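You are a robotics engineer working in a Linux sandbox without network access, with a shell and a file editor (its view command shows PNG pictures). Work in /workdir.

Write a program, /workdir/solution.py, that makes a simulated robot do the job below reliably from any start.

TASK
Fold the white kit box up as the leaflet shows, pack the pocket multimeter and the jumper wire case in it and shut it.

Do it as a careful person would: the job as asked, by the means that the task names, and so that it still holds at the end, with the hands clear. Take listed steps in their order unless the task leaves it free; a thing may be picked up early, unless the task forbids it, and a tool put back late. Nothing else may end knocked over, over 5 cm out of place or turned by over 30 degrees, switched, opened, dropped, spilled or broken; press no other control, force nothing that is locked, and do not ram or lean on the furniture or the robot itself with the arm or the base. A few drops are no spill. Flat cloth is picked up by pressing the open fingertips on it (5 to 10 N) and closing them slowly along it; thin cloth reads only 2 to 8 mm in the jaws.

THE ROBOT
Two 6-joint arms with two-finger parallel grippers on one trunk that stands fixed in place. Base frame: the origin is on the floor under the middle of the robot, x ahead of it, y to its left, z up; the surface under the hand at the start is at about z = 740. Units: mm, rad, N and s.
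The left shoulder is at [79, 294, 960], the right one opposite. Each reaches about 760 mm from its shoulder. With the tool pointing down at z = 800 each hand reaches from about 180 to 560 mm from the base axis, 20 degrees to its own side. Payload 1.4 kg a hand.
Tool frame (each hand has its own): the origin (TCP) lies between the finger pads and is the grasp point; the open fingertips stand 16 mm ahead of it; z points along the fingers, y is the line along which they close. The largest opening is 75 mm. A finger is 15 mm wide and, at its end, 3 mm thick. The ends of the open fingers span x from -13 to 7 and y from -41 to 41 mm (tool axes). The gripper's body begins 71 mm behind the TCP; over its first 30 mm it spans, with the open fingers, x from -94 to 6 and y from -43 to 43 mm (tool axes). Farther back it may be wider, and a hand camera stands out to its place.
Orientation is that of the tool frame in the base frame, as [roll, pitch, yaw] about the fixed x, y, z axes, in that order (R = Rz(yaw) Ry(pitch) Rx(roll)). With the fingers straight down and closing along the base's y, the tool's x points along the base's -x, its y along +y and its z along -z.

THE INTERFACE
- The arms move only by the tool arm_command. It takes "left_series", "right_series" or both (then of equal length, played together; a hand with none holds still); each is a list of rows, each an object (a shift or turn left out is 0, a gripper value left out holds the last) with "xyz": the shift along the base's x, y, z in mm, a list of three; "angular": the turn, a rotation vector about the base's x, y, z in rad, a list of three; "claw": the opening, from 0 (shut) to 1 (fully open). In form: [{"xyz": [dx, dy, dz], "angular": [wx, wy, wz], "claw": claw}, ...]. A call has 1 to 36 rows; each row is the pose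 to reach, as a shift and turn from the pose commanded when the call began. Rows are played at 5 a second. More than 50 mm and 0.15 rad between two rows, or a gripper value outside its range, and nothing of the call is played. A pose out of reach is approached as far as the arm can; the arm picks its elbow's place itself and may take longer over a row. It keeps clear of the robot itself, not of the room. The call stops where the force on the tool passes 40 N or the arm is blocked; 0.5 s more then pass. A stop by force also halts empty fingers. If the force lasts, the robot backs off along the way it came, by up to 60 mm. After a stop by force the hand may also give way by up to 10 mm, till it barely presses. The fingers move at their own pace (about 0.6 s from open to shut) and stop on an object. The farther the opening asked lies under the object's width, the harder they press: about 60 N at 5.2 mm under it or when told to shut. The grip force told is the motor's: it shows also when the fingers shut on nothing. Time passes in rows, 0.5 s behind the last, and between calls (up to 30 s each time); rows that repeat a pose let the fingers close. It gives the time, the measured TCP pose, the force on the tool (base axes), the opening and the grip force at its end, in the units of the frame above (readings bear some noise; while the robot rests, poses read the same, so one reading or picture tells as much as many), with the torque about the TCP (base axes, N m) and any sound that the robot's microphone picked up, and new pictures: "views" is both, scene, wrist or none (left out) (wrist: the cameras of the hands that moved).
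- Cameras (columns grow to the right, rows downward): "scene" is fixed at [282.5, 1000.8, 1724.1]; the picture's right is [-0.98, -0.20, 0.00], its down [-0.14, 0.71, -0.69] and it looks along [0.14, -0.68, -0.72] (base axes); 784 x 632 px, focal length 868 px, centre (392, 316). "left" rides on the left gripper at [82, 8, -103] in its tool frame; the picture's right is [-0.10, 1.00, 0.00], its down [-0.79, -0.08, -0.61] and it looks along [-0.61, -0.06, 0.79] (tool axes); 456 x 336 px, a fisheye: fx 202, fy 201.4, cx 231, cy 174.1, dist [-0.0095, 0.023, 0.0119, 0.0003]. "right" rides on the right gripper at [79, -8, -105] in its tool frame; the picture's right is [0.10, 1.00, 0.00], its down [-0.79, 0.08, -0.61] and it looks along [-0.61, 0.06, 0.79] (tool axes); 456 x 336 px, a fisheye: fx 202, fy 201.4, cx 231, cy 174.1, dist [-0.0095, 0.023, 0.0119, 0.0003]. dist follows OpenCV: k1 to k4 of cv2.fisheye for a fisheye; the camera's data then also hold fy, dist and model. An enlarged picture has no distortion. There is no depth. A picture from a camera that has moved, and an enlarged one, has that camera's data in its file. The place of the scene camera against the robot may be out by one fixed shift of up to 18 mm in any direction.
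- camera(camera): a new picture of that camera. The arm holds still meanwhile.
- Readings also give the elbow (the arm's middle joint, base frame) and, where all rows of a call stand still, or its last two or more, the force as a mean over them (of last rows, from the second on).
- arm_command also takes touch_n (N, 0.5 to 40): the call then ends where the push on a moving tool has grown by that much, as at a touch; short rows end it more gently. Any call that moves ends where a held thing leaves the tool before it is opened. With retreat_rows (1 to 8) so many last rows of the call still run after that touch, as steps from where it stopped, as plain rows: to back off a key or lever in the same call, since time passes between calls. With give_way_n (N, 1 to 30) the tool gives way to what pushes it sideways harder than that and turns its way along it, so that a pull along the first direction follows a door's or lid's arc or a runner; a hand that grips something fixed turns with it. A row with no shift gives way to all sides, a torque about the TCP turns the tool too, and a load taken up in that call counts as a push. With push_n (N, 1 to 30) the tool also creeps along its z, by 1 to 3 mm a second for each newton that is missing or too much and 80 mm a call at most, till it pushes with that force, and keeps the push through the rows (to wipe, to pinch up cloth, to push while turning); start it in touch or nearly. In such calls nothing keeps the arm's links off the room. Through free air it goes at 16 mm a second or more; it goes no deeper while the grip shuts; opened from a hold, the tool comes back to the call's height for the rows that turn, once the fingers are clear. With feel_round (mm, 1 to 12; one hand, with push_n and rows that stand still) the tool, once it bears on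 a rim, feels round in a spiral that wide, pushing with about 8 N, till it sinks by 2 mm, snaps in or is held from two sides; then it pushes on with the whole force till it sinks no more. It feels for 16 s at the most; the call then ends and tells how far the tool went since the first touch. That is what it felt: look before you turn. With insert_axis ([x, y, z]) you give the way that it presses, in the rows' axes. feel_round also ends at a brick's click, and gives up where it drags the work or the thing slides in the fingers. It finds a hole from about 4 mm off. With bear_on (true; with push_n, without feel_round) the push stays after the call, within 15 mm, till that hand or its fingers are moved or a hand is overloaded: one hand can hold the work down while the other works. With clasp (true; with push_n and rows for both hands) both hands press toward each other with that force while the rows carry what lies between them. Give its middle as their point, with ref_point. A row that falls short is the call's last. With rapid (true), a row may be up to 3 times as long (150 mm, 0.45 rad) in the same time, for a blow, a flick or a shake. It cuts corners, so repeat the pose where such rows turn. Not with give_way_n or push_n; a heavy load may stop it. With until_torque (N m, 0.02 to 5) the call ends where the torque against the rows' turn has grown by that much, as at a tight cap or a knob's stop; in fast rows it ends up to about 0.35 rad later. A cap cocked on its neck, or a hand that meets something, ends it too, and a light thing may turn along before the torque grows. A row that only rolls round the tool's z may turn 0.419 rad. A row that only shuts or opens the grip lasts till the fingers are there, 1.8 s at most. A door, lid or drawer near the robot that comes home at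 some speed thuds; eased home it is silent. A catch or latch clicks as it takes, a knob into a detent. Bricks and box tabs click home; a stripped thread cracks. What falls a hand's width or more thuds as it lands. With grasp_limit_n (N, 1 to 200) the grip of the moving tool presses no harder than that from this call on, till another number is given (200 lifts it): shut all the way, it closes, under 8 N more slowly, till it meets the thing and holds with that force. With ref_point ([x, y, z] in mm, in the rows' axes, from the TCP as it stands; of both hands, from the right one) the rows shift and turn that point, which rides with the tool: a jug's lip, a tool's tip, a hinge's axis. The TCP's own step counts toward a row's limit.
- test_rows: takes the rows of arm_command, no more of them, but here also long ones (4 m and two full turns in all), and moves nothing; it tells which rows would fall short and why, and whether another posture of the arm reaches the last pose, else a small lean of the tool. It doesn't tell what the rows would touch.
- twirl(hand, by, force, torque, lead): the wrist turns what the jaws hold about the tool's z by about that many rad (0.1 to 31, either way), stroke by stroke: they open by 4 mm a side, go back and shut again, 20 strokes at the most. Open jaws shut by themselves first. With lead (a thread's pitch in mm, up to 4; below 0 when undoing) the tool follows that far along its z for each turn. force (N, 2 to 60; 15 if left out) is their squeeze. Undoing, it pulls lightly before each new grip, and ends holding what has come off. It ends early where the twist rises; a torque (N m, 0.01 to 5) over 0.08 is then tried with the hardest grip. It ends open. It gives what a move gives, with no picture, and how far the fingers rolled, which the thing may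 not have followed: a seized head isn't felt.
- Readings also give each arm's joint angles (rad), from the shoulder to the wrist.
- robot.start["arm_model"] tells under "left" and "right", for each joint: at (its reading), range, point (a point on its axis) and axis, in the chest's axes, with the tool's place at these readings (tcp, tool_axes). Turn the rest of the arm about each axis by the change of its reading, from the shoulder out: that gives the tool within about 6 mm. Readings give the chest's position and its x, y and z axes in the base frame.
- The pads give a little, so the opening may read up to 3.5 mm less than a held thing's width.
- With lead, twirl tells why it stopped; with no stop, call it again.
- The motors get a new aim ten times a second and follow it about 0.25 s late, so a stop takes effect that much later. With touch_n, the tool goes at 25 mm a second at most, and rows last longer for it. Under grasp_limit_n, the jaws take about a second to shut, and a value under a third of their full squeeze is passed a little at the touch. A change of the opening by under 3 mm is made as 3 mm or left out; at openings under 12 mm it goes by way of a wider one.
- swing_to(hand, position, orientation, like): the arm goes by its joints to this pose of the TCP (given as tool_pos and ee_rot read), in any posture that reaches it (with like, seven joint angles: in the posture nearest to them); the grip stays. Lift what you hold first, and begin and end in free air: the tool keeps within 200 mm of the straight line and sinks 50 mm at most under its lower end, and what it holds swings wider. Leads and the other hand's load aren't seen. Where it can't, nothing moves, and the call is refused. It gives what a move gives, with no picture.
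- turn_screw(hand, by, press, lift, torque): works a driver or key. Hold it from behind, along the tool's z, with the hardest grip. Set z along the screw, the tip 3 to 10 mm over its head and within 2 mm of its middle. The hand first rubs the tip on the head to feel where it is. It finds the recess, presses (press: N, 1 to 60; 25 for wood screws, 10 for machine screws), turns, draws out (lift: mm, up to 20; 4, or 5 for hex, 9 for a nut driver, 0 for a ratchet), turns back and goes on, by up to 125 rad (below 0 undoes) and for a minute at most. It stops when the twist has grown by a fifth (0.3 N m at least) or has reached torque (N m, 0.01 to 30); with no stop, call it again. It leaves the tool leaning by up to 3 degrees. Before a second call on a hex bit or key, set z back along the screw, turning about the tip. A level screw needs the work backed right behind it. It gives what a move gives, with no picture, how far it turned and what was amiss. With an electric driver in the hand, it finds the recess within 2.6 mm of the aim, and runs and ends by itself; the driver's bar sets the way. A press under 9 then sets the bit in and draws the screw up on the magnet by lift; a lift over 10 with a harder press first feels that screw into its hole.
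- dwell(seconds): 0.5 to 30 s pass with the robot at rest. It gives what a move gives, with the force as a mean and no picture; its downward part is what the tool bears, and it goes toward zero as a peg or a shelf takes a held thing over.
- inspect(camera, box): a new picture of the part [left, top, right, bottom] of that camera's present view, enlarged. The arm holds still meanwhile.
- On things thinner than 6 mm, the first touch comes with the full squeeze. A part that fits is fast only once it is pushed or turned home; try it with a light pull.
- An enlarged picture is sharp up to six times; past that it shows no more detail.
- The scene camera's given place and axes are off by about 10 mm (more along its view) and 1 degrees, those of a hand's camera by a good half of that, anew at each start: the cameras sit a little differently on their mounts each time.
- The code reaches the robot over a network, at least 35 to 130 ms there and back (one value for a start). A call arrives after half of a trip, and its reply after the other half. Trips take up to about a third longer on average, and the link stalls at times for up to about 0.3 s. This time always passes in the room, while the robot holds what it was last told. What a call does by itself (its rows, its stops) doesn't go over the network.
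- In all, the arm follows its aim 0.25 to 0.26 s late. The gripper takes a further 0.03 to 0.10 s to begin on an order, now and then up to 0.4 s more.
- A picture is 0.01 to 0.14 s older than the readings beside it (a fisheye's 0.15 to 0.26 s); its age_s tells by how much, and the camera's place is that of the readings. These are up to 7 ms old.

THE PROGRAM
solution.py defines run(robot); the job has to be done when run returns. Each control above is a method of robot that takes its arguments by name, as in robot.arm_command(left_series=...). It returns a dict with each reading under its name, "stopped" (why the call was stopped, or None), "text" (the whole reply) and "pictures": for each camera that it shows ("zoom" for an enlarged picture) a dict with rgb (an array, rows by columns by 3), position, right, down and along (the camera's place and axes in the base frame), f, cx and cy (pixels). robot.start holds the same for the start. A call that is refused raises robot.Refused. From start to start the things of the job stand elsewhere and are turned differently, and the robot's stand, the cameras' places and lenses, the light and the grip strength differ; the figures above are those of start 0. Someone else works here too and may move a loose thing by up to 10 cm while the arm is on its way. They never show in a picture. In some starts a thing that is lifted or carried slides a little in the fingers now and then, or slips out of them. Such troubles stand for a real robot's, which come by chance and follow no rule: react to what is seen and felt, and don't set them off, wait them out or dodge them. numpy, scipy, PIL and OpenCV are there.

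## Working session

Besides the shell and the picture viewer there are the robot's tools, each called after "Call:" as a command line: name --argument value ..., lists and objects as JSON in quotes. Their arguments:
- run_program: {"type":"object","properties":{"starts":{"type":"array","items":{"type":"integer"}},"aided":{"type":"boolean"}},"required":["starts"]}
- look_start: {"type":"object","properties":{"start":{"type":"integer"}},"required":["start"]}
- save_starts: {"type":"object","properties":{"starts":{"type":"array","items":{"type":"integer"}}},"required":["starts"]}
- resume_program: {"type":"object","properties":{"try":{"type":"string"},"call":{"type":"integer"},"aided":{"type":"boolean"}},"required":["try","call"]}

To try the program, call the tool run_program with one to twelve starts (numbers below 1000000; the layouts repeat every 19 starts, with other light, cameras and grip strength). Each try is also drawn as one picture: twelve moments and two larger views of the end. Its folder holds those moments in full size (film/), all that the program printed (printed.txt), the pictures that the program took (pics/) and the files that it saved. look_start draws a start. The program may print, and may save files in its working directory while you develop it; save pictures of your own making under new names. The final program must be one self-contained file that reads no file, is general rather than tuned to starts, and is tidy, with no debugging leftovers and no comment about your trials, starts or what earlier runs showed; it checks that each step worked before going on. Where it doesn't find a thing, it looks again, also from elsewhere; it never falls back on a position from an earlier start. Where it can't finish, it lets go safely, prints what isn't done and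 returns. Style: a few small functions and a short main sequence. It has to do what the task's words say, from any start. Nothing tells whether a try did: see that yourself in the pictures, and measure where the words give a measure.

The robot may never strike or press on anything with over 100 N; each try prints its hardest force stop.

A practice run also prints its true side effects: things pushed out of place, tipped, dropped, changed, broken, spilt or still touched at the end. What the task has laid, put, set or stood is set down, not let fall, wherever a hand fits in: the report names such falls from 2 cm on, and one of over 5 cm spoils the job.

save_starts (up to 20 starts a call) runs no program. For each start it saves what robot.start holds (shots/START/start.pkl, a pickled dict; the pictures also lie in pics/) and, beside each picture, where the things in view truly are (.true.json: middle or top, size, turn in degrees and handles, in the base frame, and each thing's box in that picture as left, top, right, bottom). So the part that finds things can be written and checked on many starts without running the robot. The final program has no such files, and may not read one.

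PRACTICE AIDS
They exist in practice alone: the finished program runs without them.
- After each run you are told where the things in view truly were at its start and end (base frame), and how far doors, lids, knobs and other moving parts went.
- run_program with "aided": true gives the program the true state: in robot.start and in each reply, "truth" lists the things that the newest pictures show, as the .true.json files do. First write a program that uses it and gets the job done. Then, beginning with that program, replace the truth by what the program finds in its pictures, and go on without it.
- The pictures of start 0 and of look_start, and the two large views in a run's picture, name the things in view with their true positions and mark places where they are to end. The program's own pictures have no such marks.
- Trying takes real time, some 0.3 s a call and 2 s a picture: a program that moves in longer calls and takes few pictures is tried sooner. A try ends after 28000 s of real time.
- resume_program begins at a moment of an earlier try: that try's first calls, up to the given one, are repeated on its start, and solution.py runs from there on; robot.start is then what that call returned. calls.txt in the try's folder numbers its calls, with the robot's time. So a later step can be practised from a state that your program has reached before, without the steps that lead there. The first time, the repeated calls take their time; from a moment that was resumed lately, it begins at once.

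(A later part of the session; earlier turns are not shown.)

```bash
cd /workdir && cat src/d_folding.py
```

```text
# ---------------------------------------------------------------- folding

class Grasp(NamedTuple):
    """A way to come at a panel: with which hand, where along its crease, slanted how far and which way round."""
    hand: str
    along: float
    skew: float
    flip: int

    def step(self, crease, point, lean, width, finger=0, force=np.zeros(3)):
        """The fingers parallel to a panel folded by lean, with a fingertip (1 inner, -1 outer, 0 both) at the point."""
        out, slant = ray(lean), ray(self.skew)
        z = -out * slant[0] + Z * slant[1]
        x = self.flip * (out * slant[1] + Z * slant[0])
        axes = np.array([x, cross(z, x), z]).T
        corner = np.interp(x @ out, (-0.1, 0.1), (5, -8)) if abs(self.skew) < 45 else TIP[0]
        tip = np.array([corner, finger * width / 2 * (axes[:, 1] @ ray(lean + 90)), TIP[2]])
        return Step(crease @ pose(axes, point + self.along * Z - axes @ tip), width, force, tip)

    def astride(self, crease, angle, radius, width, force=np.zeros(3)):
        return self.step(crease, radius * ray(angle), angle, width, force=force)


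def grasps(hands, alongs, skews, cheap_skew=8):
    middle = np.mean(alongs)
    return [(skew / cheap_skew + abs(along - middle) / 30, Grasp(hand, along, sign * skew, -sign))
            for hand in hands for along in alongs for skew in skews for sign in (1, -1)]


def approach(rig, hand, steps, choice):
    """Go to the first of the steps, look at the box from there, and work the steps out anew."""
    rig.worker = hand
    rig.travel(hand, steps(choice)[0][0])
    look(rig, hand)
    return steps(choice)


def touching(axes, point, toward, width=0, force=0):
    """The step in which the shut fingertips, coming along `toward`, touch a face at the point and push on it."""
    corners = np.array([(x, y, 16) for x in (-8, 5) for y in (-3, 3)])
    reach = corners @ axes.T @ toward
    tip = corners[reach > reach.max() - 1].mean(0)
    return Step(pose(axes, point - axes @ tip), width, force * toward, tip)


def holds(rig, hand, force=18):
    """Ways for a hand to press the base down, leaning out of the other hand's way."""
    away = heading(rig.box.frame) + 90 * SIDE[hand]
    return [((45 - tilt) / 5 + abs(swing) / 15 + abs(abs(roll) - 90) / 15 + abs(x) / 30 + abs(y - 50) / 30,
             touching(pointing(away + swing, tilt, roll), apply(rig.box.frame, (x, y, CARD)), -Z, force=force))
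            for swing in (0, -30, 30) for tilt in (45, 35, 25) for roll in (90, -90, 55, -55, 125, -125)
            for x in (0, -45, 45) for y in ((50,) if hand == 'left' else (-25, 0, 25, 50))]


def hold(rig, hand, work, box=None):
    """A hand presses the base down where it leaves room for the other hand's steps."""
    arm, mate = rig.arms[hand], rig.arms[other(hand)].bulk(work)
    if not rig.idle(hand) and rig.clearance(hand, [arm.step], box, mate=mate) > 4:
        return
    step = best_of('hold the box', holds(rig, hand), lambda s: min(
        rig.clearance(hand, [s], box, mate=mate), rig.alone(hand, [s, s.lifted(60)])))
    rig.give_way(other(hand), [step.lifted(30), step])
    rig.travel(hand, step.lifted(60))
    rig.move(hand, [step.lifted(10)], pace=20, squeeze=FIRM)
    rig.move(hand, [step.lifted(-4)], pace=4)
    rig.move(hand, [step], pace=16)


def make_room(rig, hand, work, held):
    """The other hand holds the box down during this hand's work, or else stays out of the way."""
    if held:
        hold(rig, other(hand), work)
    else:
        rig.park(other(hand))


class Edge(NamedTuple):
    """A panel's free edge: how far it lies from the crease, where along it and by which hands it may be taken."""
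    depth: float
    alongs: tuple
    hands: tuple


EDGES = {'right side': Edge(47, (-40, 0, 40), HANDS), 'left side': Edge(47, (-40, 0, 40), HANDS),
         'wall top': Edge(50.5, (-15, 0, 15), ('right',)), 'lid flap': Edge(38.3, (-30, 0, 30), ('left',)),
         'right lid wing': Edge(38.2, (50, 65, 80), ('left',)), 'left lid wing': Edge(38.2, (-50, -65, -80), ('left',))}


def nip(rig, name, gap=6, force=24):
    """Raise a flat panel's edge off the table: one finger pins the card inside the crease, the other lifts the edge.

    A first small lift leaves the edge a little up, so that the next ones get a good hold of it."""
    depth, alongs, hands = EDGES[name]
    width = min(depth + gap + 20, WIDEST - 1)
    pin, level = np.array([depth + gap - width, CARD / 2, 0]), 90 - np.degrees(CARD / width)

    def steps(grasp):
        crease = rig.box.crease(name)
        down = grasp.step(crease, pin, level - 1, width, 1)
        pressed = down._replace(force=-force * Z, at=down.at * (1, 0.65, 1))
        rocked = [grasp.step(crease, pin, level + lean, width - gap * min(lean + 1, 3) / 3 - lean / 4, 1, -force * Z)
                  for lean in (0, 2, 5, 14, 23)]
        return [down.lifted(50), down.lifted(8), down.lifted(-5), pressed], rocked

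    def lift(rocking):
        rig.move(hand, [pressing._replace(width=min(arm.width + 3, width))], pace=14)
        shut = [step._replace(width=0) for step in rocking]
        rig.play(hand, shut[:3], pace=4, squeeze=12)
        if arm.width > depth - 12:
            rig.play(hand, shut[3:], pace=12, rest=10)
        held = arm.width > depth - 12
        peek(rig, ' rocked', hand)
        rig.play(hand, [arm.step._replace(width=min(arm.width + 10, WIDEST))], rest=1)
        return held

    def room(grasp):
        outer_finger = apply(rig.box.crease(name), (depth + gap, 0, grasp.along))
        return min(rig.alone(grasp.hand, sum(steps(grasp), [])[::2]), 3 * on_top(rig.table, outer_finger) - 12)

    grasp = best_of('raise the ' + name, grasps(hands, alongs, (0, 12, 24), 2), room)
    hand, arm = grasp.hand, rig.arms[grasp.hand]
    make_room(rig, hand, sum(steps(grasp), [])[::2], len(hands) == 1)
    (above, near, landing, pressing), rocked = approach(rig, hand, steps, grasp)
    rig.move(hand, [above, near], pace=20, rest=1, squeeze=FIRM)
    rig.settle(hand)
    rig.move(hand, [landing], pace=4)
    raised = 26 if all(lift(rocked[:count]) for count in (4, 5, 5, 5)) else 8
    rig.move(hand, [arm.step.lifted(0), arm.step.lifted(45)], pace=20)
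    rig.belief.expect({name: raised / 2, 'inner wall': raised / 2} if name == 'wall top' else {name: raised})


def pinching(grasp, crease, depth, now, lean=84):
    """Steps that take a raised edge between the jaws: the outer pad carries it up while they close."""
    bite = min(depth * ray(now)[1] - 2, 15)
    ready = grasp.step(crease, depth * ray(now) - bite * ray(lean) + 9 * X, lean, 56, -1)
    closing, inward = [], -crease[:3, 0]
    for width in (32, 20, 11, 3):
        angle = max(now, lean - np.degrees(np.arctan2(width - 3, bite)))
        step = grasp.step(crease, depth * ray(angle) - bite * ray(lean) - ray(lean + 90), lean, width, -1)
        closing.append(step._replace(width=0, force=(2 * inward - 2 * Z) * (width > 11)))
    return [ready.back(55), ready.back(8), ready, ready.moved(11 * inward)._replace(force=2 * inward)], closing, depth - bite


def grip_card(rig, hand):
    if not 1 < rig.grip(hand, 0) < 7:
        raise Failed('the jaws missed the card')


def release(rig, hand, leaving):
    rig.move(hand, leaving[:1], rest=2)
    rig.move(hand, leaving[1:], pace=20)


def pinch(rig, hand, opened, closing):
    rig.move(hand, opened[:2], pace=20)
    rig.move(hand, opened[2:3], pace=4)
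    rig.settle(hand, 1.5)
    rig.move(hand, opened[3:], pace=6)
    rig.move(hand, closing[:1], pace=50, rest=7, squeeze=14)
    rig.move(hand, closing[1:], pace=4)
    rig.arms[hand].trim *= 0
    grip_card(rig, hand)
    peek(rig, ' pinched', hand)


def swinging(grasp, crease, start, end, radius, moment=0):
    return [grasp.astride(crease, angle, radius, 0, moment / radius * crease[:3, :3] @ ray(angle + 90))
            for angle in np.linspace(start, end, 2 + int(abs(end - start) / 10))]


def bend(rig, name, peak, force):
    """Take a raised panel between the jaws and crease it far enough over that it springs back to about upright."""
    depth, alongs, hands = EDGES[name]
    held = len(hands) == 1
    moment, radius = CREASE_MOMENT * held, depth - 11

    def steps(grasp):
        crease = rig.box.crease(name)

        def pressing(angle, lean, width, push):
            total = moment / radius * ray(angle + 90) * (angle > 120) - push * ray(84)
            return grasp.step(crease, radius * ray(angle) + CARD / 2 * ray(angle - 90), lean, width, -1, crease[:3, :3] @ total)

        opened, closing, bitten = pinching(grasp, crease, depth, rig.box.angles[name])
        lean = min(108, 90 + np.degrees((radius * ray(peak)[1] - 2) / 22))
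        down = [pressing(141, 118, 12, force - 8), pressing((141 + peak) / 2, lean + 6, 19, force - 4),
                pressing(peak, lean, 22, force)]
        back = [pressing(140, 108, 26, 0), pressing(115, 100, 30, 0), pressing(80, 92, 34, 0)]
        return opened, closing, swinging(grasp, crease, 85, 124, bitten, moment), down, back + [back[-1].back(50)]

    grasp = best_of('bend the ' + name, grasps(hands, alongs, (0, 15, 25, 35)),
                    lambda g: rig.alone(g.hand, sum(steps(g), [])[::2], moving=[name]))
    hand = grasp.hand
    make_room(rig, hand, sum(steps(grasp)[:4], [])[::2], held)
    opened, closing, over, down, back = approach(rig, hand, steps, grasp)
    rig.belief.expect({name: 45})
    pinch(rig, hand, opened, closing)
    rig.move(hand, over, pace=20)
    rig.settle(hand, 4)
    rig.move(hand, down[:1], pace=8)
    rig.settle(hand, 3)
    rig.move(hand, down[1:], pace=10)
    rig.wait(7)
    peek(rig, 'peak', hand)
    rig.arms[hand].trim *= 0
    rig.move(hand, back, pace=14)
    rig.belief.expect({name: 0.59 * peak, **{ear: -15 for ear, panel in PANELS.items() if panel.parent == name}})


def bend_flap(rig, name, peak=129):
    """Crease the flap so that it rests short of square, to spring against the front wall and hold the lid shut."""
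    depth, alongs, (hand,) = EDGES[name]

    def steps(grasp):
        crease = rig.box.crease(name)
        opened, closing, radius = pinching(grasp, crease, depth, rig.box.angles[name])
        back = swinging(grasp, crease, peak, 0.62 * peak, radius)
        loose = back[-1]._replace(width=30)
        return opened, closing, swinging(grasp, crease, 85, peak, radius), back, [loose, loose.back(50)]

    grasp = best_of('bend the flap', grasps([hand], alongs, (0, 15, 25)),
                    lambda g: rig.alone(hand, sum(steps(g), [])[::2], moving=[name]))
    hold(rig, other(hand), sum(steps(grasp)[:3], []))
    opened, closing, over, back, leaving = approach(rig, hand, steps, grasp)
    rig.belief.expect({name: 45})
    pinch(rig, hand, opened, closing)
    rig.move(hand, over, pace=20)
    rig.settle(hand, 3)
    rig.wait(7)
    peek(rig, 'peak', hand)
    rig.arms[hand].trim *= 0
    rig.move(hand, back, pace=20)
    release(rig, hand, leaving)
    rig.belief.expect({name: 0.59 * peak})


def fold_ear(rig, name, radius=39):
    """Take an ear between the jaws from above, and roll it round its upright crease."""
    hand = 'right' if 'front' in name else 'left'
    side, up, holder = PANELS[name].parent, np.sign(rig.box.crease(name)[2, 2]), other(hand)
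    stands = [rig.arms[holder].bulk([step]) for _, step in holds(rig, holder) if rig.alone(holder, [step]) > 6]

    def steps(choice):
        grasp, ahead, peak = choice
        crease, now = rig.box.crease(name), rig.box.angles[name]
        opened = grasp.step(crease, radius * ray(now), now + ahead, 44)
        back = swinging(grasp, crease, peak, 0.58 * peak, radius)
        loose = back[-1]._replace(width=24)
        return [opened.back(35), opened], swinging(grasp, crease, now + ahead, peak, radius), back, [loose, loose.back(35)]

    def room(choice):
        work = sum(steps(choice), [])[::2]
        own, bulk = rig.alone(hand, work, moving=[side]), rig.arms[hand].bulk(work)
        return own if own < -2 else min(own, max([apart(bulk, stand) for stand in stands], default=-9))

    options = [(abs(slant) / 5 + ahead / 4 + (peak < 150) * 20 + (150 - peak) / 4,
                (Grasp(hand, 27 * up, -up * (90 + slant), flip), ahead, peak))
               for slant in (0, -8, 8, -15, 15, -22) for flip in (1, -1) for ahead in (0, 20, 40, 55) for peak in (150, 135, 120, 90)
               if peak > min(1.7 * rig.box.angles[name] + 10, 149)]
    choice = best_of('fold the ' + name, options, room)
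    hold(rig, holder, sum(steps(choice), [])[::2])
    coming, over, back, leaving = approach(rig, hand, steps, choice)
    rig.move(hand, coming, pace=15)
    rig.move(hand, over[:1], pace=5, squeeze=FIRM)
    grip_card(rig, hand)
    rig.move(hand, over[1:], pace=25)
    rig.wait(6)
    peek(rig, 'peak', hand)
    rig.move(hand, back, pace=25)
    release(rig, hand, leaving)
    rig.belief.expect({name: 0.585 * choice[2]}, 3)


def rolled(wall, top):
    """The front wall at one angle, and another shared by the two creases at that wall's top."""
    return {'front wall': wall, 'wall top': top / 2, 'inner wall': top / 2}


def rolled_by(box):
    return box.angles['wall top'] + box.angles['inner wall']


def raise_front(rig, name):
    """Take the inner wall by its edge and draw the front wall up against the ears."""
    def steps(grasp):
        box, crease = rig.box, rig.box.crease('wall top')
        edge = apply(inverse(crease) @ box.frames['inner wall'], (0, -179, CARD / 2))
        opened, closing, radius = pinching(grasp, crease, np.hypot(*edge[:2]), np.degrees(np.arctan2(edge[1], edge[0])))

        def at(wall, top, force):
            return grasp.astride(box.folded(rolled(wall, top)).crease('inner wall'), top / 2, radius - 3, 0, force)

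        up = [at(wall, 82 - wall * 0.8, wall / 25 * box.frame[:3, :3] @ (0, ray(wall)[1], ray(wall)[0]))
              for wall in np.linspace(0, 88, 8)]
        loose = at(54, 14, 0 * Z)._replace(width=30)
        return opened, closing, up, [at(70, 14, 0 * Z), at(54, 14, 0 * Z)], [loose, loose.back(50)]

    grasp = best_of('raise the ' + name, grasps(['right'], (-15, 0, 15), (0, 15, 25)),
                    lambda g: rig.alone('right', sum(steps(g), [])[::2], moving=[name]))
    hold(rig, 'left', sum(steps(grasp), [])[::2])
    opened, closing, up, back, leaving = approach(rig, 'right', steps, grasp)
    rig.belief.expect(rolled(5, 40))
    pinch(rig, 'right', opened, closing)
    rig.move('right', up, pace=12)
    rig.wait(6)
    peek(rig, 'peak', 'right')
    rig.move('right', back, pace=12)
    release(rig, 'right', leaving)
    rig.belief.expect(rolled(50, 24))


def roll_over(rig):
    """One finger rolls the inner wall over the ears, the other backs the front wall; then they squeeze both."""
    def steps(grasp):
        box, crease = rig.box, rig.box.crease('front wall')

        def at(inward, height, width, lean=90, push=(0, 0)):
            return grasp.step(crease, np.array([-inward, height, 0]), lean, width, 1, -crease[:3, :3] @ (*push, 0))

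        def behind(wall, off, lean):
            inner = inverse(crease) @ box.folded({'front wall': wall}).frames['inner wall']
            outward, height, _ = apply(inner, (0, -163.3, CARD / 2 - off))
            return at(-outward, height, 56, lean)

        near = behind(box.angles['front wall'], 24, 75)
        over = [behind(box.angles['front wall'], 10, 75), behind(70, 9, 85), behind(90, 6, 90)]
        over += [at(28, 63, 56, push=(1, 4)), at(30, 48, 56, push=(1, 6)), at(29, 36, 48, push=(0, 7))]
        down = [at(24, 26, 28, push=(0, 7)), at(16, 12, 19, push=(0, 5)), at(8, 8, 11, push=(0, 2))]
        down = [step._replace(width=0) for step in down]
        return [near.back(60), near], over, down, [down[-1]._replace(force=-15 * Z)]

    def room(grasp):
        way, shut = sum(steps(grasp), []), rig.box.folded(rolled(90, 180))
        mate = rig.arms['right'].bulk(way[-1:])
        return min(rig.alone('right', way[:-2], moving=['front wall']),
                   max(rig.clearance('left', [step.lifted(4), step], shut, mate=mate) for _, step in props(rig)[::5]))

    grasp = best_of('roll the wall over', grasps(['right'], (-45, 0, 45), (0, 12, 24), 3), room)
    hold(rig, 'left', sum(steps(grasp), []))
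    coming, over, squeezing, holding = approach(rig, 'right', steps, grasp)
    rig.belief.expect(rolled(55, 100), 15)
    rig.move('right', coming, pace=20)
    rig.move('right', over, pace=10)
    peek(rig, 'over', 'right')
    rig.move('right', squeezing[:1], pace=10, rest=3, squeeze=10)
    rig.move('right', squeezing[1:], pace=6, rest=6, squeeze=FIRM)
    rig.move('right', holding, pace=14)
    peek(rig, 'squeezed', 'right')
    if not 6 < rig.arms['right'].width < 16:
        raise Failed('the inner wall did not come down')
    rig.belief.expect({'front wall': 90, 'wall top': 60, 'inner wall': 120}, 4)


def props(rig, opening=14):
    """Ways for the left hand to stand one fingertip on the base, with the other against the inner wall."""
    options = []
    for swing, tilt, roll, x in itertools.product((0, -20, 20), (45, 55, 35), (90, -90), (0, -45, 45)):
        axes = pointing(heading(rig.box.frame) + 90 + swing, tilt, roll)
        corners = np.array([(a, b * (opening / 2 + 3), 16) for a in (-8, 5) for b in (-1, 1)])
        local = corners @ axes.T @ rig.box.frame[:3, :3]
        lowest = corners[np.argsort(local[:, 2])[:2]].mean(0)
        place = apply(rig.box.frame, (x, -73.3 - local[:, 1].min(), CARD - local[:, 2].min()))
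        options.append((abs(swing) / 5 + abs(tilt - 45) / 3, Step(pose(axes, place), opening, -20 * Z, lowest)))
    return options


def prop(rig):
    """The left hand takes the inner wall over from the right one, and holds the base down beside it."""
    inward = rig.box.frame[:3, 1]

    def steps(number):
        step = props(rig)[number][1]
        return ([step.lifted(25).moved(50 * inward), step.lifted(6).moved(12 * inward)],
                [step.lifted(4)._replace(force=-3 * inward), step._replace(force=-3 * inward - 3 * Z)],
                [step._replace(force=-3 * inward + step.force)])

    number = best_of('prop the inner wall', [(cost, k) for k, (cost, _) in enumerate(props(rig))],
                     lambda k: rig.clearance('left', sum(steps(k), [])[::2]))
    coming, against, pressing = approach(rig, 'left', steps, number)
    rig.move('left', coming, pace=15)
    rig.move('left', against, pace=4)
    rig.move('left', pressing, pace=16)
    peek(rig, 'propped', 'left')


def press_home(rig):
    """Press on the front wall's top, and spread the left fingers against the inner wall, till its tabs click."""
    def steps(choice):
        x, azimuth, tilt, roll = choice
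        axes = pointing(heading(rig.box.frame) + azimuth, tilt, roll - azimuth)
        step = Step(pose(axes, apply(rig.box.frame, (x, -75, 53)) - axes @ TIP), 0, -28 * Z)
        return [step.lifted(30), step.lifted(8)], [step]

    loose = rig.arms['right'].step.lifted(0)._replace(width=40)
    rig.move('right', [loose], rest=2, squeeze=FIRM)
    rig.move('right', [loose.lifted(75)], pace=20)
    options = [(tilt / 3 + abs(x) / 30 + abs(abs(roll) - 90) / 10, (x, azimuth, tilt, roll))
               for tilt, azimuth in ((0, 0), (15, -45), (15, -135), (25, 180), (25, 0))
               for roll in (90, -90, 55, -55, 125, -125) for x in (0, -45, 45)]
    choice = best_of('press the wall home', options, lambda c: rig.clearance('right', sum(steps(c), [])[::2]))
    coming, (step,) = approach(rig, 'right', steps, choice)
    rig.move('right', coming, pace=10)
    rig.settle('right', 1.5)
    rig.move('right', [step._replace(force=-3 * Z)], pace=4)
    rig.move('right', [step._replace(force=-22 * Z)], pace=14)
    peek(rig, 'press', 'right')
    for width, force in ((18, 22), (22, 22), (26, 22), (26, 30), (30, 30)):
        if not rig.clicks:
            rig.move('right', [step._replace(force=-force * Z)], pace=14)
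            rig.move('left', [rig.arms['left'].step._replace(width=width)], rest=3)
            peek(rig, 'push', 'left')
    rig.let_go('right')
    rig.move('left', [rig.arms['left'].step._replace(width=14)], rest=2)
    rig.move('left', [rig.arms['left'].step.lifted(0), rig.arms['left'].step.back(60)], pace=20)


def lock_front(rig, name):
    rig.clicks = 0
    roll_over(rig)
    prop(rig)
    press_home(rig)
    rig.belief.expect({name: 89, 'wall top': 78, 'inner wall': 101} if rig.clicks else rolled(60, 105), 5)


def raise_lid(rig, name):
    """Take the lid by a wing and draw the back wall up against the ears."""
    def steps(choice):
        box, (wing, grasp) = rig.box, choice

        def at(wall, lid, force=0):
            raised = box.folded({name: wall, 'lid': lid})
            return grasp.astride(raised.crease(wing), box.angles[wing], 25, 0, force * raised.frames['lid'][:3, 2])

        up = [at(wall, wall / 12, wall / 90) for wall in np.linspace(box.angles[name], 64, 9)]
        opened, loose = up[0]._replace(width=40), at(38, 0)._replace(width=30)
        return [opened.back(50), opened], up, [at(50, 0), at(38, 0)], [loose, loose.back(45)]

    options = [(abs(skew - 35) / 8, (wing, Grasp('left', side * along, side * skew, flip)))
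               for wing, side in (('right lid wing', 1), ('left lid wing', -1))
               for along in (40, 60) for skew in (30, 38, 46) for flip in (1, -1)]
    choice = best_of('raise the lid', options, lambda c: rig.alone('left', sum(steps(c), [])[::2], moving=[name]))
    hold(rig, 'right', steps(choice)[1], rig.box.folded({name: 70, 'lid': 6}))
    coming, up, back, leaving = approach(rig, 'left', steps, choice)
    rig.move('left', coming, pace=12)
    grip_card(rig, 'left')
    rig.move('left', up, pace=20)
    rig.wait(6)
    peek(rig, 'peak', 'left')
    rig.move('left', back, pace=20)
    release(rig, 'left', leaving)
    rig.belief.expect({name: 24, 'lid': 0}, 5)
```

```bash
cd /workdir && cat src/c_vision.py
```

```text
# ---------------------------------------------------------------- seeing

class Picture:
    """What a hand's fisheye camera shows. Its frame is where the camera is taken to be."""

    def __init__(self, rig, hand):
        rig.wait(0.5)
        data = rig.robot.camera(camera=hand)['pictures'][hand]
        self.hand, self.readings = hand, {h: (arm.reading, arm.width) for h, arm in rig.arms.items()}
        self.rgb = cv2.GaussianBlur(data['rgb'].astype('f4'), (0, 0), 0.6)
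        self.table_level = np.median(np.r_[self.rgb[greenness(*self.rgb.T).T > 0.9, 1], 90])
        self.focal, self.centre = np.array([data['f'], data['fy']]), np.array([data['cx'], data['cy']]) - 0.5
        self.distortion = np.r_[data['dist'][::-1], 1]
        axes = Rotation.from_matrix(np.array([data['right'], data['down'], data['along']]).T).as_matrix()
        self.frame = pose(axes, data['position'])
        self.mount = inverse(rig.arms[hand].reading) @ self.frame
        self.errors = None  # of its arm in this posture, once they are known

    def place(self, rig, errors=None):
        """Work out where the camera was, and what of the arms stood in its view."""
        balls, errors = [], self.errors if errors is None else errors
        for hand, (reading, width) in self.readings.items():
            T = true_pose(hand, reading, errors if hand == self.hand and errors is not None else rig.belief.errors(hand))
            balls.append(arm_balls(hand, joints_for(hand, T), width))
            if hand == self.hand:
                self.frame = T @ rig.arms[hand].mount
                balls[-1] = balls[-1][:GRIPPER_BALLS - 4]
        self.eye, self.balls = self.frame[:3, 3], np.vstack(balls) + (0, 0, 0, 3)
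        return self

    def pixels(self, points, frame=None):
        local = apply(inverse(self.frame if frame is None else frame), points)
        radius = np.hypot(local[..., :1], local[..., 1:2]) + 1e-9
        angle = np.minimum(np.arctan2(radius, local[..., 2:]), 1.5)
        return self.centre + self.focal * local[..., :2] / radius * angle * np.polyval(self.distortion, angle ** 2)

    def within(self, pixels):
        return (np.abs(pixels - (228, 168)) < (226, 166)).all(-1) & (np.linalg.norm(pixels - self.centre, axis=-1) < 222)

    def shows(self, points):
        far, centres = np.linalg.norm(points - self.eye, axis=-1, keepdims=True), self.balls[:, :3] - self.eye
        depth = (points - self.eye) / far @ centres.T
        hidden = ((centres ** 2).sum(1) - depth ** 2 < self.balls[:, 3] ** 2) & (depth > 0) & (depth < far)
        return self.within(self.pixels(points)) & ~hidden.any(-1)

    def colours(self, pixels):
        """Red, green and blue at these pixels."""
        return np.moveaxis(cv2.remap(self.rgb, pixels.astype('f4'), None, cv2.INTER_LINEAR), -1, 0) * self.within(pixels)

    def whiteness(self, red, green, blue):
        return (1 - greenness(red, green, blue)) * (red > 0.6 * self.table_level)


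def greenness(red, green, blue):
    """1 on the table, 0 on anything grey, white or blue."""
    return np.clip(((green - red) / (green + red + 1) - 0.03) / 0.08, 0, 1) * (blue < 1.15 * green)


FINGER_MARKS = np.array([(4.5, -39.4, 13.9), (6.5, -61.0, -63.0), (4.5, 39.4, 13.9), (2.8, 62.5, -69.6)])  # left hand


def mounting(pictures):
    """How a camera sits on its hand, from where the open fingers' tips and outer corners show.

    The fingers are what stays dark in all the pictures."""
    first = pictures[0]
    light = np.max([p.rgb[..., 1] + 3 * np.maximum(p.rgb[..., 1] - p.rgb[..., 0], 0) for p in pictures], 0)
    light = cv2.resize(light, None, fx=4, fy=4)
    finger, around = np.percentile(light[560:1200, 320:1520], (15, 75))
    parts = cv2.connectedComponents(np.uint8(light < 0.6 * finger + 0.4 * around))[1]
    dark = (np.argwhere(parts[:1160] == parts[-1, 920])[:, ::-1] - 1.5) / 4
    marks = FINGER_MARKS if first.hand == 'left' else FINGER_MARKS[[2, 3, 0, 1]] * (1, -1, 1)
    seen = []
    for side, way in ((-1, (0, -1)), (-1, (-1, 0)), (1, (0, -1)), (1, (1, 0))):
        half = dark[side * (dark[:, 0] - first.centre[0]) > 0]
        seen.append(half[half @ way > (half @ way).max() - 1.5].mean(0))

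    def mount(x):
        return first.mount @ pose(rotation(0.008 * x[:3]), 7 * x[3:])

    fit = least_squares(lambda x: np.r_[(first.pixels(marks, mount(x)) - seen).ravel() / 0.4, x], np.zeros(6))
    debug(' mount', first.hand, fit.cost, fit.x)
    return mount(fit.x) if fit.cost < 25 else None


def drawn_blank():
    """The flat blank at two cells a mm: each cell holds the number of its panel, from 1, or 0."""
    sheet = np.zeros((1100, 700), np.uint8)
    for number, panel in enumerate(PANELS.values(), 1):
        cv2.fillPoly(sheet, [np.int32((panel.outline + SHEET_CORNER) * 32)], number, shift=4)
    return sheet


def blank_edges(spacing=5):
    """Points along the panels' outlines, on both faces: the panel's number, the point, the way along and the way out."""
    edges = []
    for number, panel in enumerate(PANELS.values()):
        sense = np.sign(cv2.contourArea(np.float32(panel.outline), True))
        for a, b in zip(np.array(panel.outline), np.roll(panel.outline, -1, 0)):
            length, along = np.linalg.norm(b - a), np.r_[unit(b - a), 0]
            for distance in np.arange((length / 2 - 2) % spacing + 2, length - 2, spacing):
                edges += [(number, np.r_[a, z] + distance * along, along, sense * cross(along, Z)) for z in (0, CARD)]
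    return map(np.array, zip(*edges))


SHEET_CORNER = np.array([175, 210])
SHEET = drawn_blank()
EDGE_PANELS, EDGE_POINTS, EDGE_WAYS, EDGE_NORMALS = blank_edges()


def covered(box, eye, points):
    """Whether the box lies on the lines of sight from the eye through these points."""
    hit = np.zeros(points.shape[:-1], bool)
    for number, frame in enumerate(box.frames.values(), 1):
        start, ways = apply(inverse(frame), eye), (points - eye) @ frame[:3, :3]
        for height in (0, CARD / 2, CARD):
            far = (height - start[2]) / (ways[..., 2] + 1e-9)
            cells = 2 * (start[:2] + far[..., None] * ways[..., :2] + SHEET_CORNER) + 0.5
            cells = np.clip(cells, 0, (699, 1099)).astype(int)
            hit |= (SHEET[cells[..., 1], cells[..., 0]] == number) & (far > 0)
    return hit


def edge_points(box, edges=slice(None), beside=0):
    frames = np.array(list(box.frames.values()))[EDGE_PANELS[edges]]
    return np.einsum('nij,nj->ni', frames[:, :3, :3], (EDGE_POINTS + beside)[edges]) + frames[:, :3, 3]


def bare(rig, eye, points, but=None):
    """Whether the lines of sight through these points go on to the table, past the things on it."""
    if rig.table is None:
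        return np.ones(points.shape[:-1], bool)
    ground = eye + (points - eye) * (eye[2] - TABLE) / np.maximum(eye[2] - points[..., 2:], 1)
    hidden = [block.grown(6).covers(eye, points) for name, block in rig.things.items() if name != but]
    return (on_top(rig.table, ground) > 6) & ~np.any(hidden, 0)


def outline(rig, box, picture):
    """The edge points where the box stands out against the table, with their pixels and the outward normals there."""
    points, eye = edge_points(box), picture.eye
    faces = (EDGE_POINTS - CARD / 2) * Z
    ways, *sides = (edge_points(box, beside=v) - points for v in (EDGE_WAYS, EDGE_NORMALS, faces))
    outward = np.cross(points - eye, ways)
    square = np.linalg.norm(outward, axis=1) > 0.3 * np.linalg.norm(points - eye, axis=1)
    signs = [np.sign((side * outward).sum(1)) for side in sides]
    outward *= (signs[0] / np.linalg.norm(outward, axis=1))[:, None]
    edges = np.flatnonzero(square & (signs[0] == signs[1]))
    around = points[edges] + np.array([0.7, 2.5, 4])[:, None, None] * outward[edges]
    edges = edges[~covered(box, eye, around).any(0) & picture.shows(around[1]) & bare(rig, eye, around[1])]
    pixels = picture.pixels(points[edges])
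    normals = (picture.pixels((points + ways)[edges]) - pixels) @ [[0, -1], [1, 0]]
    normals *= np.sign(((picture.pixels((points + outward)[edges]) - pixels) * normals).sum(1, keepdims=True))
    return edges, pixels, normals / np.linalg.norm(normals, axis=1, keepdims=True)


def card_edges(picture, pixels, normals, reach):
    """How far out along each normal the card gives way to the table, in pixels, and whether it does within reach.

    The card's cut edge is dark, so the change is looked for in hue rather than in brightness."""
    places = np.arange(-reach.max() - 9, reach.max() + 4, 0.5)
    red, green, blue = picture.colours(pixels[:, None] + places[:, None] * normals[:, None])
    white, table = np.float32(picture.whiteness(red, green, blue)), np.float32(greenness(red, green, blue))
    hue = green - red * np.median(np.r_[green[white > 0.9] / red[white > 0.9], 1])
    white, table = cv2.blur(white, (16, 1)), cv2.blur(table, (4, 1))
    likely = (np.roll(white, 8, 1) > 0.3) & (np.roll(table, 3, 1) < 0.5) & (np.roll(table, -4, 1) > 0.7)
    likely &= np.abs(places) <= reach[:, None]
    rise = np.roll(hue, -2, 1) - np.roll(hue, 2, 1)
    rows, best = np.arange(len(rise)), np.argmax(rise * likely / (1 + (places / reach[:, None]) ** 2), 1)
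    before, peak, after = (np.roll(rise, -k, 1)[rows, best] for k in (-1, 0, 1))
    fine = np.clip((before - after) / np.minimum(before - 2 * peak + after, -1e-6) / 4, -0.5, 0.5)
    return places[best] + fine, likely[rows, best] & (peak > 4)


def fit_outline(rig, picture, least=0.5):
    """Correct the belief by the box's outline in a picture. Returns whether at least this share of it was found."""
    belief, hand = rig.belief, picture.hand
    prior = np.r_[belief.mean, np.zeros(6)]
    spread = block_diag(belief.spread, np.diag(JOINT_SLACK ** 2))
    nudges = np.diag(np.sqrt(np.diag(spread)) / 1000)

    def scene(x):
        errors = x[ARM_PART[hand]] + np.r_[x[-6:], np.zeros(5)]
        return believed_box(x), true_pose(hand, picture.readings[hand][0], errors) @ rig.arms[hand].mount, errors

    x = prior
    for doubt in (3, 3, 2, 1, 0.5, 0.2, 0, 0):
        box, _, errors = scene(x)
        edges, pixels, normals = outline(rig, box, picture.place(rig, errors))
        if len(edges) < 20:
            return False
        slopes = np.array([((picture.pixels(edge_points(box, edges), frame) - pixels) * normals).sum(1) / nudge.sum()
                           for nudge in nudges for box, frame, _ in [scene(x + nudge)]]).T
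        reach = np.clip(doubt * np.sqrt((slopes @ spread * slopes).sum(1)), 2.5, 36)
        offsets, found = card_edges(picture, pixels, normals, reach)
        change = np.zeros(len(x))
        for scale in (2, 1, 0.5, 0.25, 0.2):
            weighted = slopes.T * found / (1 + ((offsets - slopes @ change) / (scale * reach)) ** 2)
            certainty = np.linalg.inv(spread) + weighted @ slopes
            change = np.linalg.solve(certainty, weighted @ offsets + np.linalg.solve(spread, prior - x))
        x = x + change
    fitting = found & (np.abs(offsets - slopes @ change) < 1)
    surprise = np.sqrt((x - prior) @ np.linalg.solve(spread, x - prior))
    debug_fit(picture, pixels, fitting, surprise, offsets - slopes @ change)
    if fitting.mean() < least or surprise > 8:
        return False
    belief.update(x[:-6], np.linalg.inv(certainty)[:-6, :-6])
    picture.errors = scene(x)[2]
    return True


CELL = 3
TABLE_CELLS = np.dstack([*np.mgrid[60:800:CELL, -560:720:CELL], np.full((247, 427), TABLE)])


def table_view(picture):
    """The colours at the table's cells; black where the picture does not show them."""
    shown = cv2.resize(np.uint8(picture.shows(TABLE_CELLS[::4, ::4])), TABLE_CELLS.shape[1::-1]) > 0
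    return picture.colours(picture.pixels(TABLE_CELLS)) * shown


def search(pictures, evidence, covers, guess, yaws, size, rim=4):
    """Where on the table a thing's outline matches the evidence best, as x, y and yaw, and how well, up to 1.

    The evidence is 1 for the thing and -1 for the table; covers(frame, eye, points) tells what the thing hides."""
    reach = np.arange(-(size // CELL), size // CELL + 1) * CELL
    points = np.dstack([*np.meshgrid(reach + guess[0], reach + guess[1], indexing='ij'), np.full(2 * reach.shape, TABLE)])
    ring, best = np.ones((2 * rim + 1,) * 2, np.uint8), (-1, None)
    evidence = [cv2.medianBlur(signs, 5) for signs in evidence]
    for yaw in yaws:
        masks = [np.float32(covers(on_table(*guess[:2], yaw), picture.eye, points)) for picture in pictures]
        match = 1
        for border in (cv2.erode, cv2.dilate):
            patterns = [mask - border(mask, ring) for mask in masks]
            score, seen = (sum(cv2.filter2D(kind(a), -1, kind(b), borderType=cv2.BORDER_CONSTANT)
                               for a, b in zip(evidence, patterns)) for kind in (np.positive, np.abs))
            match = match * np.maximum(score / (seen + np.abs(patterns).sum((1, 2)).max() / 2), 0)
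        cell = np.unravel_index(match.argmax(), match.shape)
        best = max(best, (match[cell] ** 0.5, (*TABLE_CELLS[cell][:2], yaw)))
    return best[1], best[0]


def table_outline(pictures):
    """The corners of as much of the table top as has been seen."""
    green = np.uint8(sum(greenness(*table_view(picture)) > 0.9 for picture in pictures) > 0)
    parts, sizes = cv2.connectedComponentsWithStats(cv2.morphologyEx(green, cv2.MORPH_OPEN, np.ones((4, 4))))[1:3]
    return cv2.convexHull(np.float32(TABLE_CELLS[(parts > 0) & (sizes[parts, cv2.CC_STAT_AREA] > 400), :2]))[:, 0]


def on_top(corners, points):
    """How far the points lie within the table's edges."""
    sides = np.roll(corners, -1, 0) - corners
    inward = sides[:, ::-1] * (-1, 1) / np.linalg.norm(sides, axis=1, keepdims=True)
    return (points[..., :2] @ inward.T - (corners * inward).sum(1)).min(-1)


def white_things(rig, picture, but=None):
    """1 at the table's cells that something white hides, -1 at those that show."""
    colours = table_view(picture.place(rig))
    return np.float32(picture.whiteness(*colours) - greenness(*colours)) * bare(rig, picture.eye, TABLE_CELLS, but)


def find_box(rig, picture, turns):
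    """Search a picture for the box, as far as it is believed to be folded, and fit its outline."""
    evidence, angles, before = [white_things(rig, picture)], rig.box.angles, (rig.belief.mean, rig.belief.spread)
    place = rig.belief.mean[PLACE_PART]
    for yaws, rim in ((turns, 7), (np.arange(-3, 4, 2), 4)):
        place, match = search([picture], evidence, lambda frame, eye, points: covered(Box(frame, angles), eye, points),
                              place, place[2] + yaws, 340, rim)
    debug(' box', np.array(place), str(round(match, 2)))
    rig.belief.reset(PLACE_PART, place, (12, 12, 4))
    if match > 0.25 and fit_outline(rig, picture):
        return True
    rig.belief.update(*before)
    return False


def gauge(rig, picture, name):
    """The angle at which a panel hides just what it does of the table. Where several do, the expected one."""
    evidence, expected = white_things(rig, picture), rig.box.angles[name]
    near = (evidence != 0) & (np.linalg.norm(TABLE_CELLS - rig.box.crease(name)[:3, 3], axis=-1) < 260)
    return max([expected, *range(-18, 121, 6)], key=lambda angle: evidence[near] @ covered(
        rig.box.folded({name: angle}), picture.eye, TABLE_CELLS[near]) - 20 * (angle != expected) - abs(angle - expected) / 5)


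def leaflet_at(frame, thickness=150):
    return Block('leaflet', frame @ turn(Y, 27), (0, -210, 0), (thickness, 210, 297))


def find_leaflet(rig, pictures):
    evidence = [white_things(rig, p) * ~covered(rig.box, p.eye, TABLE_CELLS) for p in pictures]
    place = 620, 150, 0
    for turns in (range(-40, 41, 5), range(-6, 7, 2), range(-2, 3)):
        place, match = search(pictures, evidence, lambda frame, eye, points: leaflet_at(frame, 3).covers(eye, points),
                              place, place[2] + np.array(turns), 300)
    debug(' leaflet', np.array(place), round(match, 2))
    if match > 0.3:
        rig.things['leaflet'] = leaflet_at(on_table(*place))
    return match > 0.3


ITEM_SIZES = {'jumper wire case': (50, 115, 18), 'pocket multimeter': (54, 108, 16)}


def item_at(name, frame):
    width, length, height = ITEM_SIZES[name]
    return Block(name, frame, (-width / 2, -length / 2, 0), (width / 2, length / 2, height))


def find_item(rig, name, pictures):
    """Search the table for an item by its outline. The case is the one with blue on it."""
    evidence = []
    for picture in pictures:
        red, green, blue = table_view(picture.place(rig))
        bluish = cv2.blur(np.float32((blue > 1.25 * green) & (blue > 1.5 * red)), (25, 25)) > 0.015
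        shown = (green > 0) & bare(rig, picture.eye, TABLE_CELLS, name) & ~covered(rig.box, picture.eye, TABLE_CELLS)
        evidence.append(np.float32(1 - 2 * greenness(red, green, blue)) * shown * (bluish == (name == 'jumper wire case')))
    last = rig.things[name].frame if name in rig.things else on_table(450, -200, 0)
    place = *last[:2, 3], heading(last)
    for turns in (range(-90, 90, 10), range(-8, 9, 2), range(-2, 3)):
        place, match = search(pictures, evidence, lambda frame, eye, points: item_at(name, frame).covers(eye, points),
                              place, place[2] + np.array(turns), 110, rim=3)
    debug(' item', name, np.array(place), round(match, 2))
    if match > 0.4:
        rig.things[name] = item_at(name, on_table(*place))
    return match > 0.4


SURVEY_VIEWS = (  # the hand, its place and its pointing
    ('left', (330, 330, 960), (0, 0, 0)), ('left', (370, 100, 970), (180, 20, 180)), ('left', (330, -20, 950), (0, 0, 0)),
    ('left', (330, 120, 900), (0, 0, -90)), ('left', (330, 200, 880), (0, 0, 70)),
    ('right', (330, 50, 880), (0, 0, -30)), ('right', (330, 0, 900), (0, 0, 90)), ('right', (330, -50, 950), (0, 0, 0)),
    ('right', (420, -220, 980), (180, 25, 180)), ('right', (330, -300, 960), (0, 0, 0)))


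def survey(rig):
    """Learn how the cameras and the arms stand, and where the blank, the table, the leaflet and the items are."""
    for offset in ((0, 0, 0), (-30, 45, 20), (-30, -45, 20)):
        pictures = []
        rig.belief.reset(PLACE_PART, (380, 100, 0), 100)
        for hand, place, way in SURVEY_VIEWS:
            rig.park(other(hand))
            rig.travel(hand, Step(pose(pointing(*way), np.add(place, offset)), WIDEST))
            pictures.append(Picture(rig, hand))
        for hand, arm in rig.arms.items():
            arm.mount = mounting([picture for picture in pictures if picture.hand == hand])
        if any(arm.mount is None for arm in rig.arms.values()):
            continue
        if not any(find_box(rig, picture, np.arange(-48, 49, 6)) for picture in pictures):
            continue
        for picture in pictures:
            fit_outline(rig, picture)
        rig.table = table_outline([picture.place(rig) for picture in pictures[:3] + pictures[-3:]])
        if find_leaflet(rig, pictures[:3]) and all([find_item(rig, name, pictures[-3:]) for name in ITEM_SIZES]):
            return
    raise Failed('not all the things could be found')


def vantage(rig, hand, target, distance):
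    """Bring a hand's camera to where it sees the target past the fingers, and take a picture."""
    options = []
    for azimuth, tilt, share in itertools.product((90, 125, 160, 55), (0, 15, 30), (1, 0.8)):
        axes = pointing(heading(rig.box.frame) + SIDE[hand] * azimuth, tilt, 180)
        sight = np.array([80, 0, -104]) + distance * share * np.array([-0.21, 0, 0.98])
        options.append((abs(azimuth - 90) / 10 + tilt / 5 + 20 * (1 - share), Step(pose(axes, target - axes @ sight), WIDEST)))
    room = rig.alone if rig.idle(other(hand)) else rig.clearance
    rig.travel(hand, best_of('look', options, lambda step: room(hand, [step], working=False)))
    return Picture(rig, hand)


def overview(rig, names=()):
    """Look at the box from above, find it anew, and read the angles of the named creases."""
    middle = 0.7 * np.mean([np.mean(PANELS[name].outline, 0)[1] for name in names] or [60])
    for hand in (rig.worker, other(rig.worker)):
        picture = vantage(rig, hand, apply(rig.box.frame, (0, middle, 0)), 330)
        rig.belief.loosen()
        if fit_outline(rig, picture, 0.75) or find_box(rig, picture, np.arange(-30, 31, 6)):
            rig.belief.expect({name: gauge(rig, picture, name) for name in names}, 5)
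            if fit_outline(rig, picture):
                return
        rig.park(hand)
    raise Failed('the box is not to be seen')


def look(rig, hand):
    """Correct the belief, and this hand's aim, by a picture from where the hand stands."""
    picture = Picture(rig, hand)
    rig.belief.loosen()
    if not fit_outline(rig, picture):
        raise Failed('the box is not where it was')
    rig.arms[hand].errors = picture.errors
    debug_look(rig, picture)


def seek(rig, name):
    """Look for an item where it was last, and then over the rest of the table."""
    last = rig.things[name].frame[:3, 3]
    for target in (last, *((x, y, TABLE) for x, y in ((420, -250), (540, -200), (300, -300), (400, -100)))):
        try:
            if find_item(rig, name, [vantage(rig, 'right', target, 300)]):
                return
        except NoRoom:
            continue
    raise Failed(f'the {name} is not to be seen')
```

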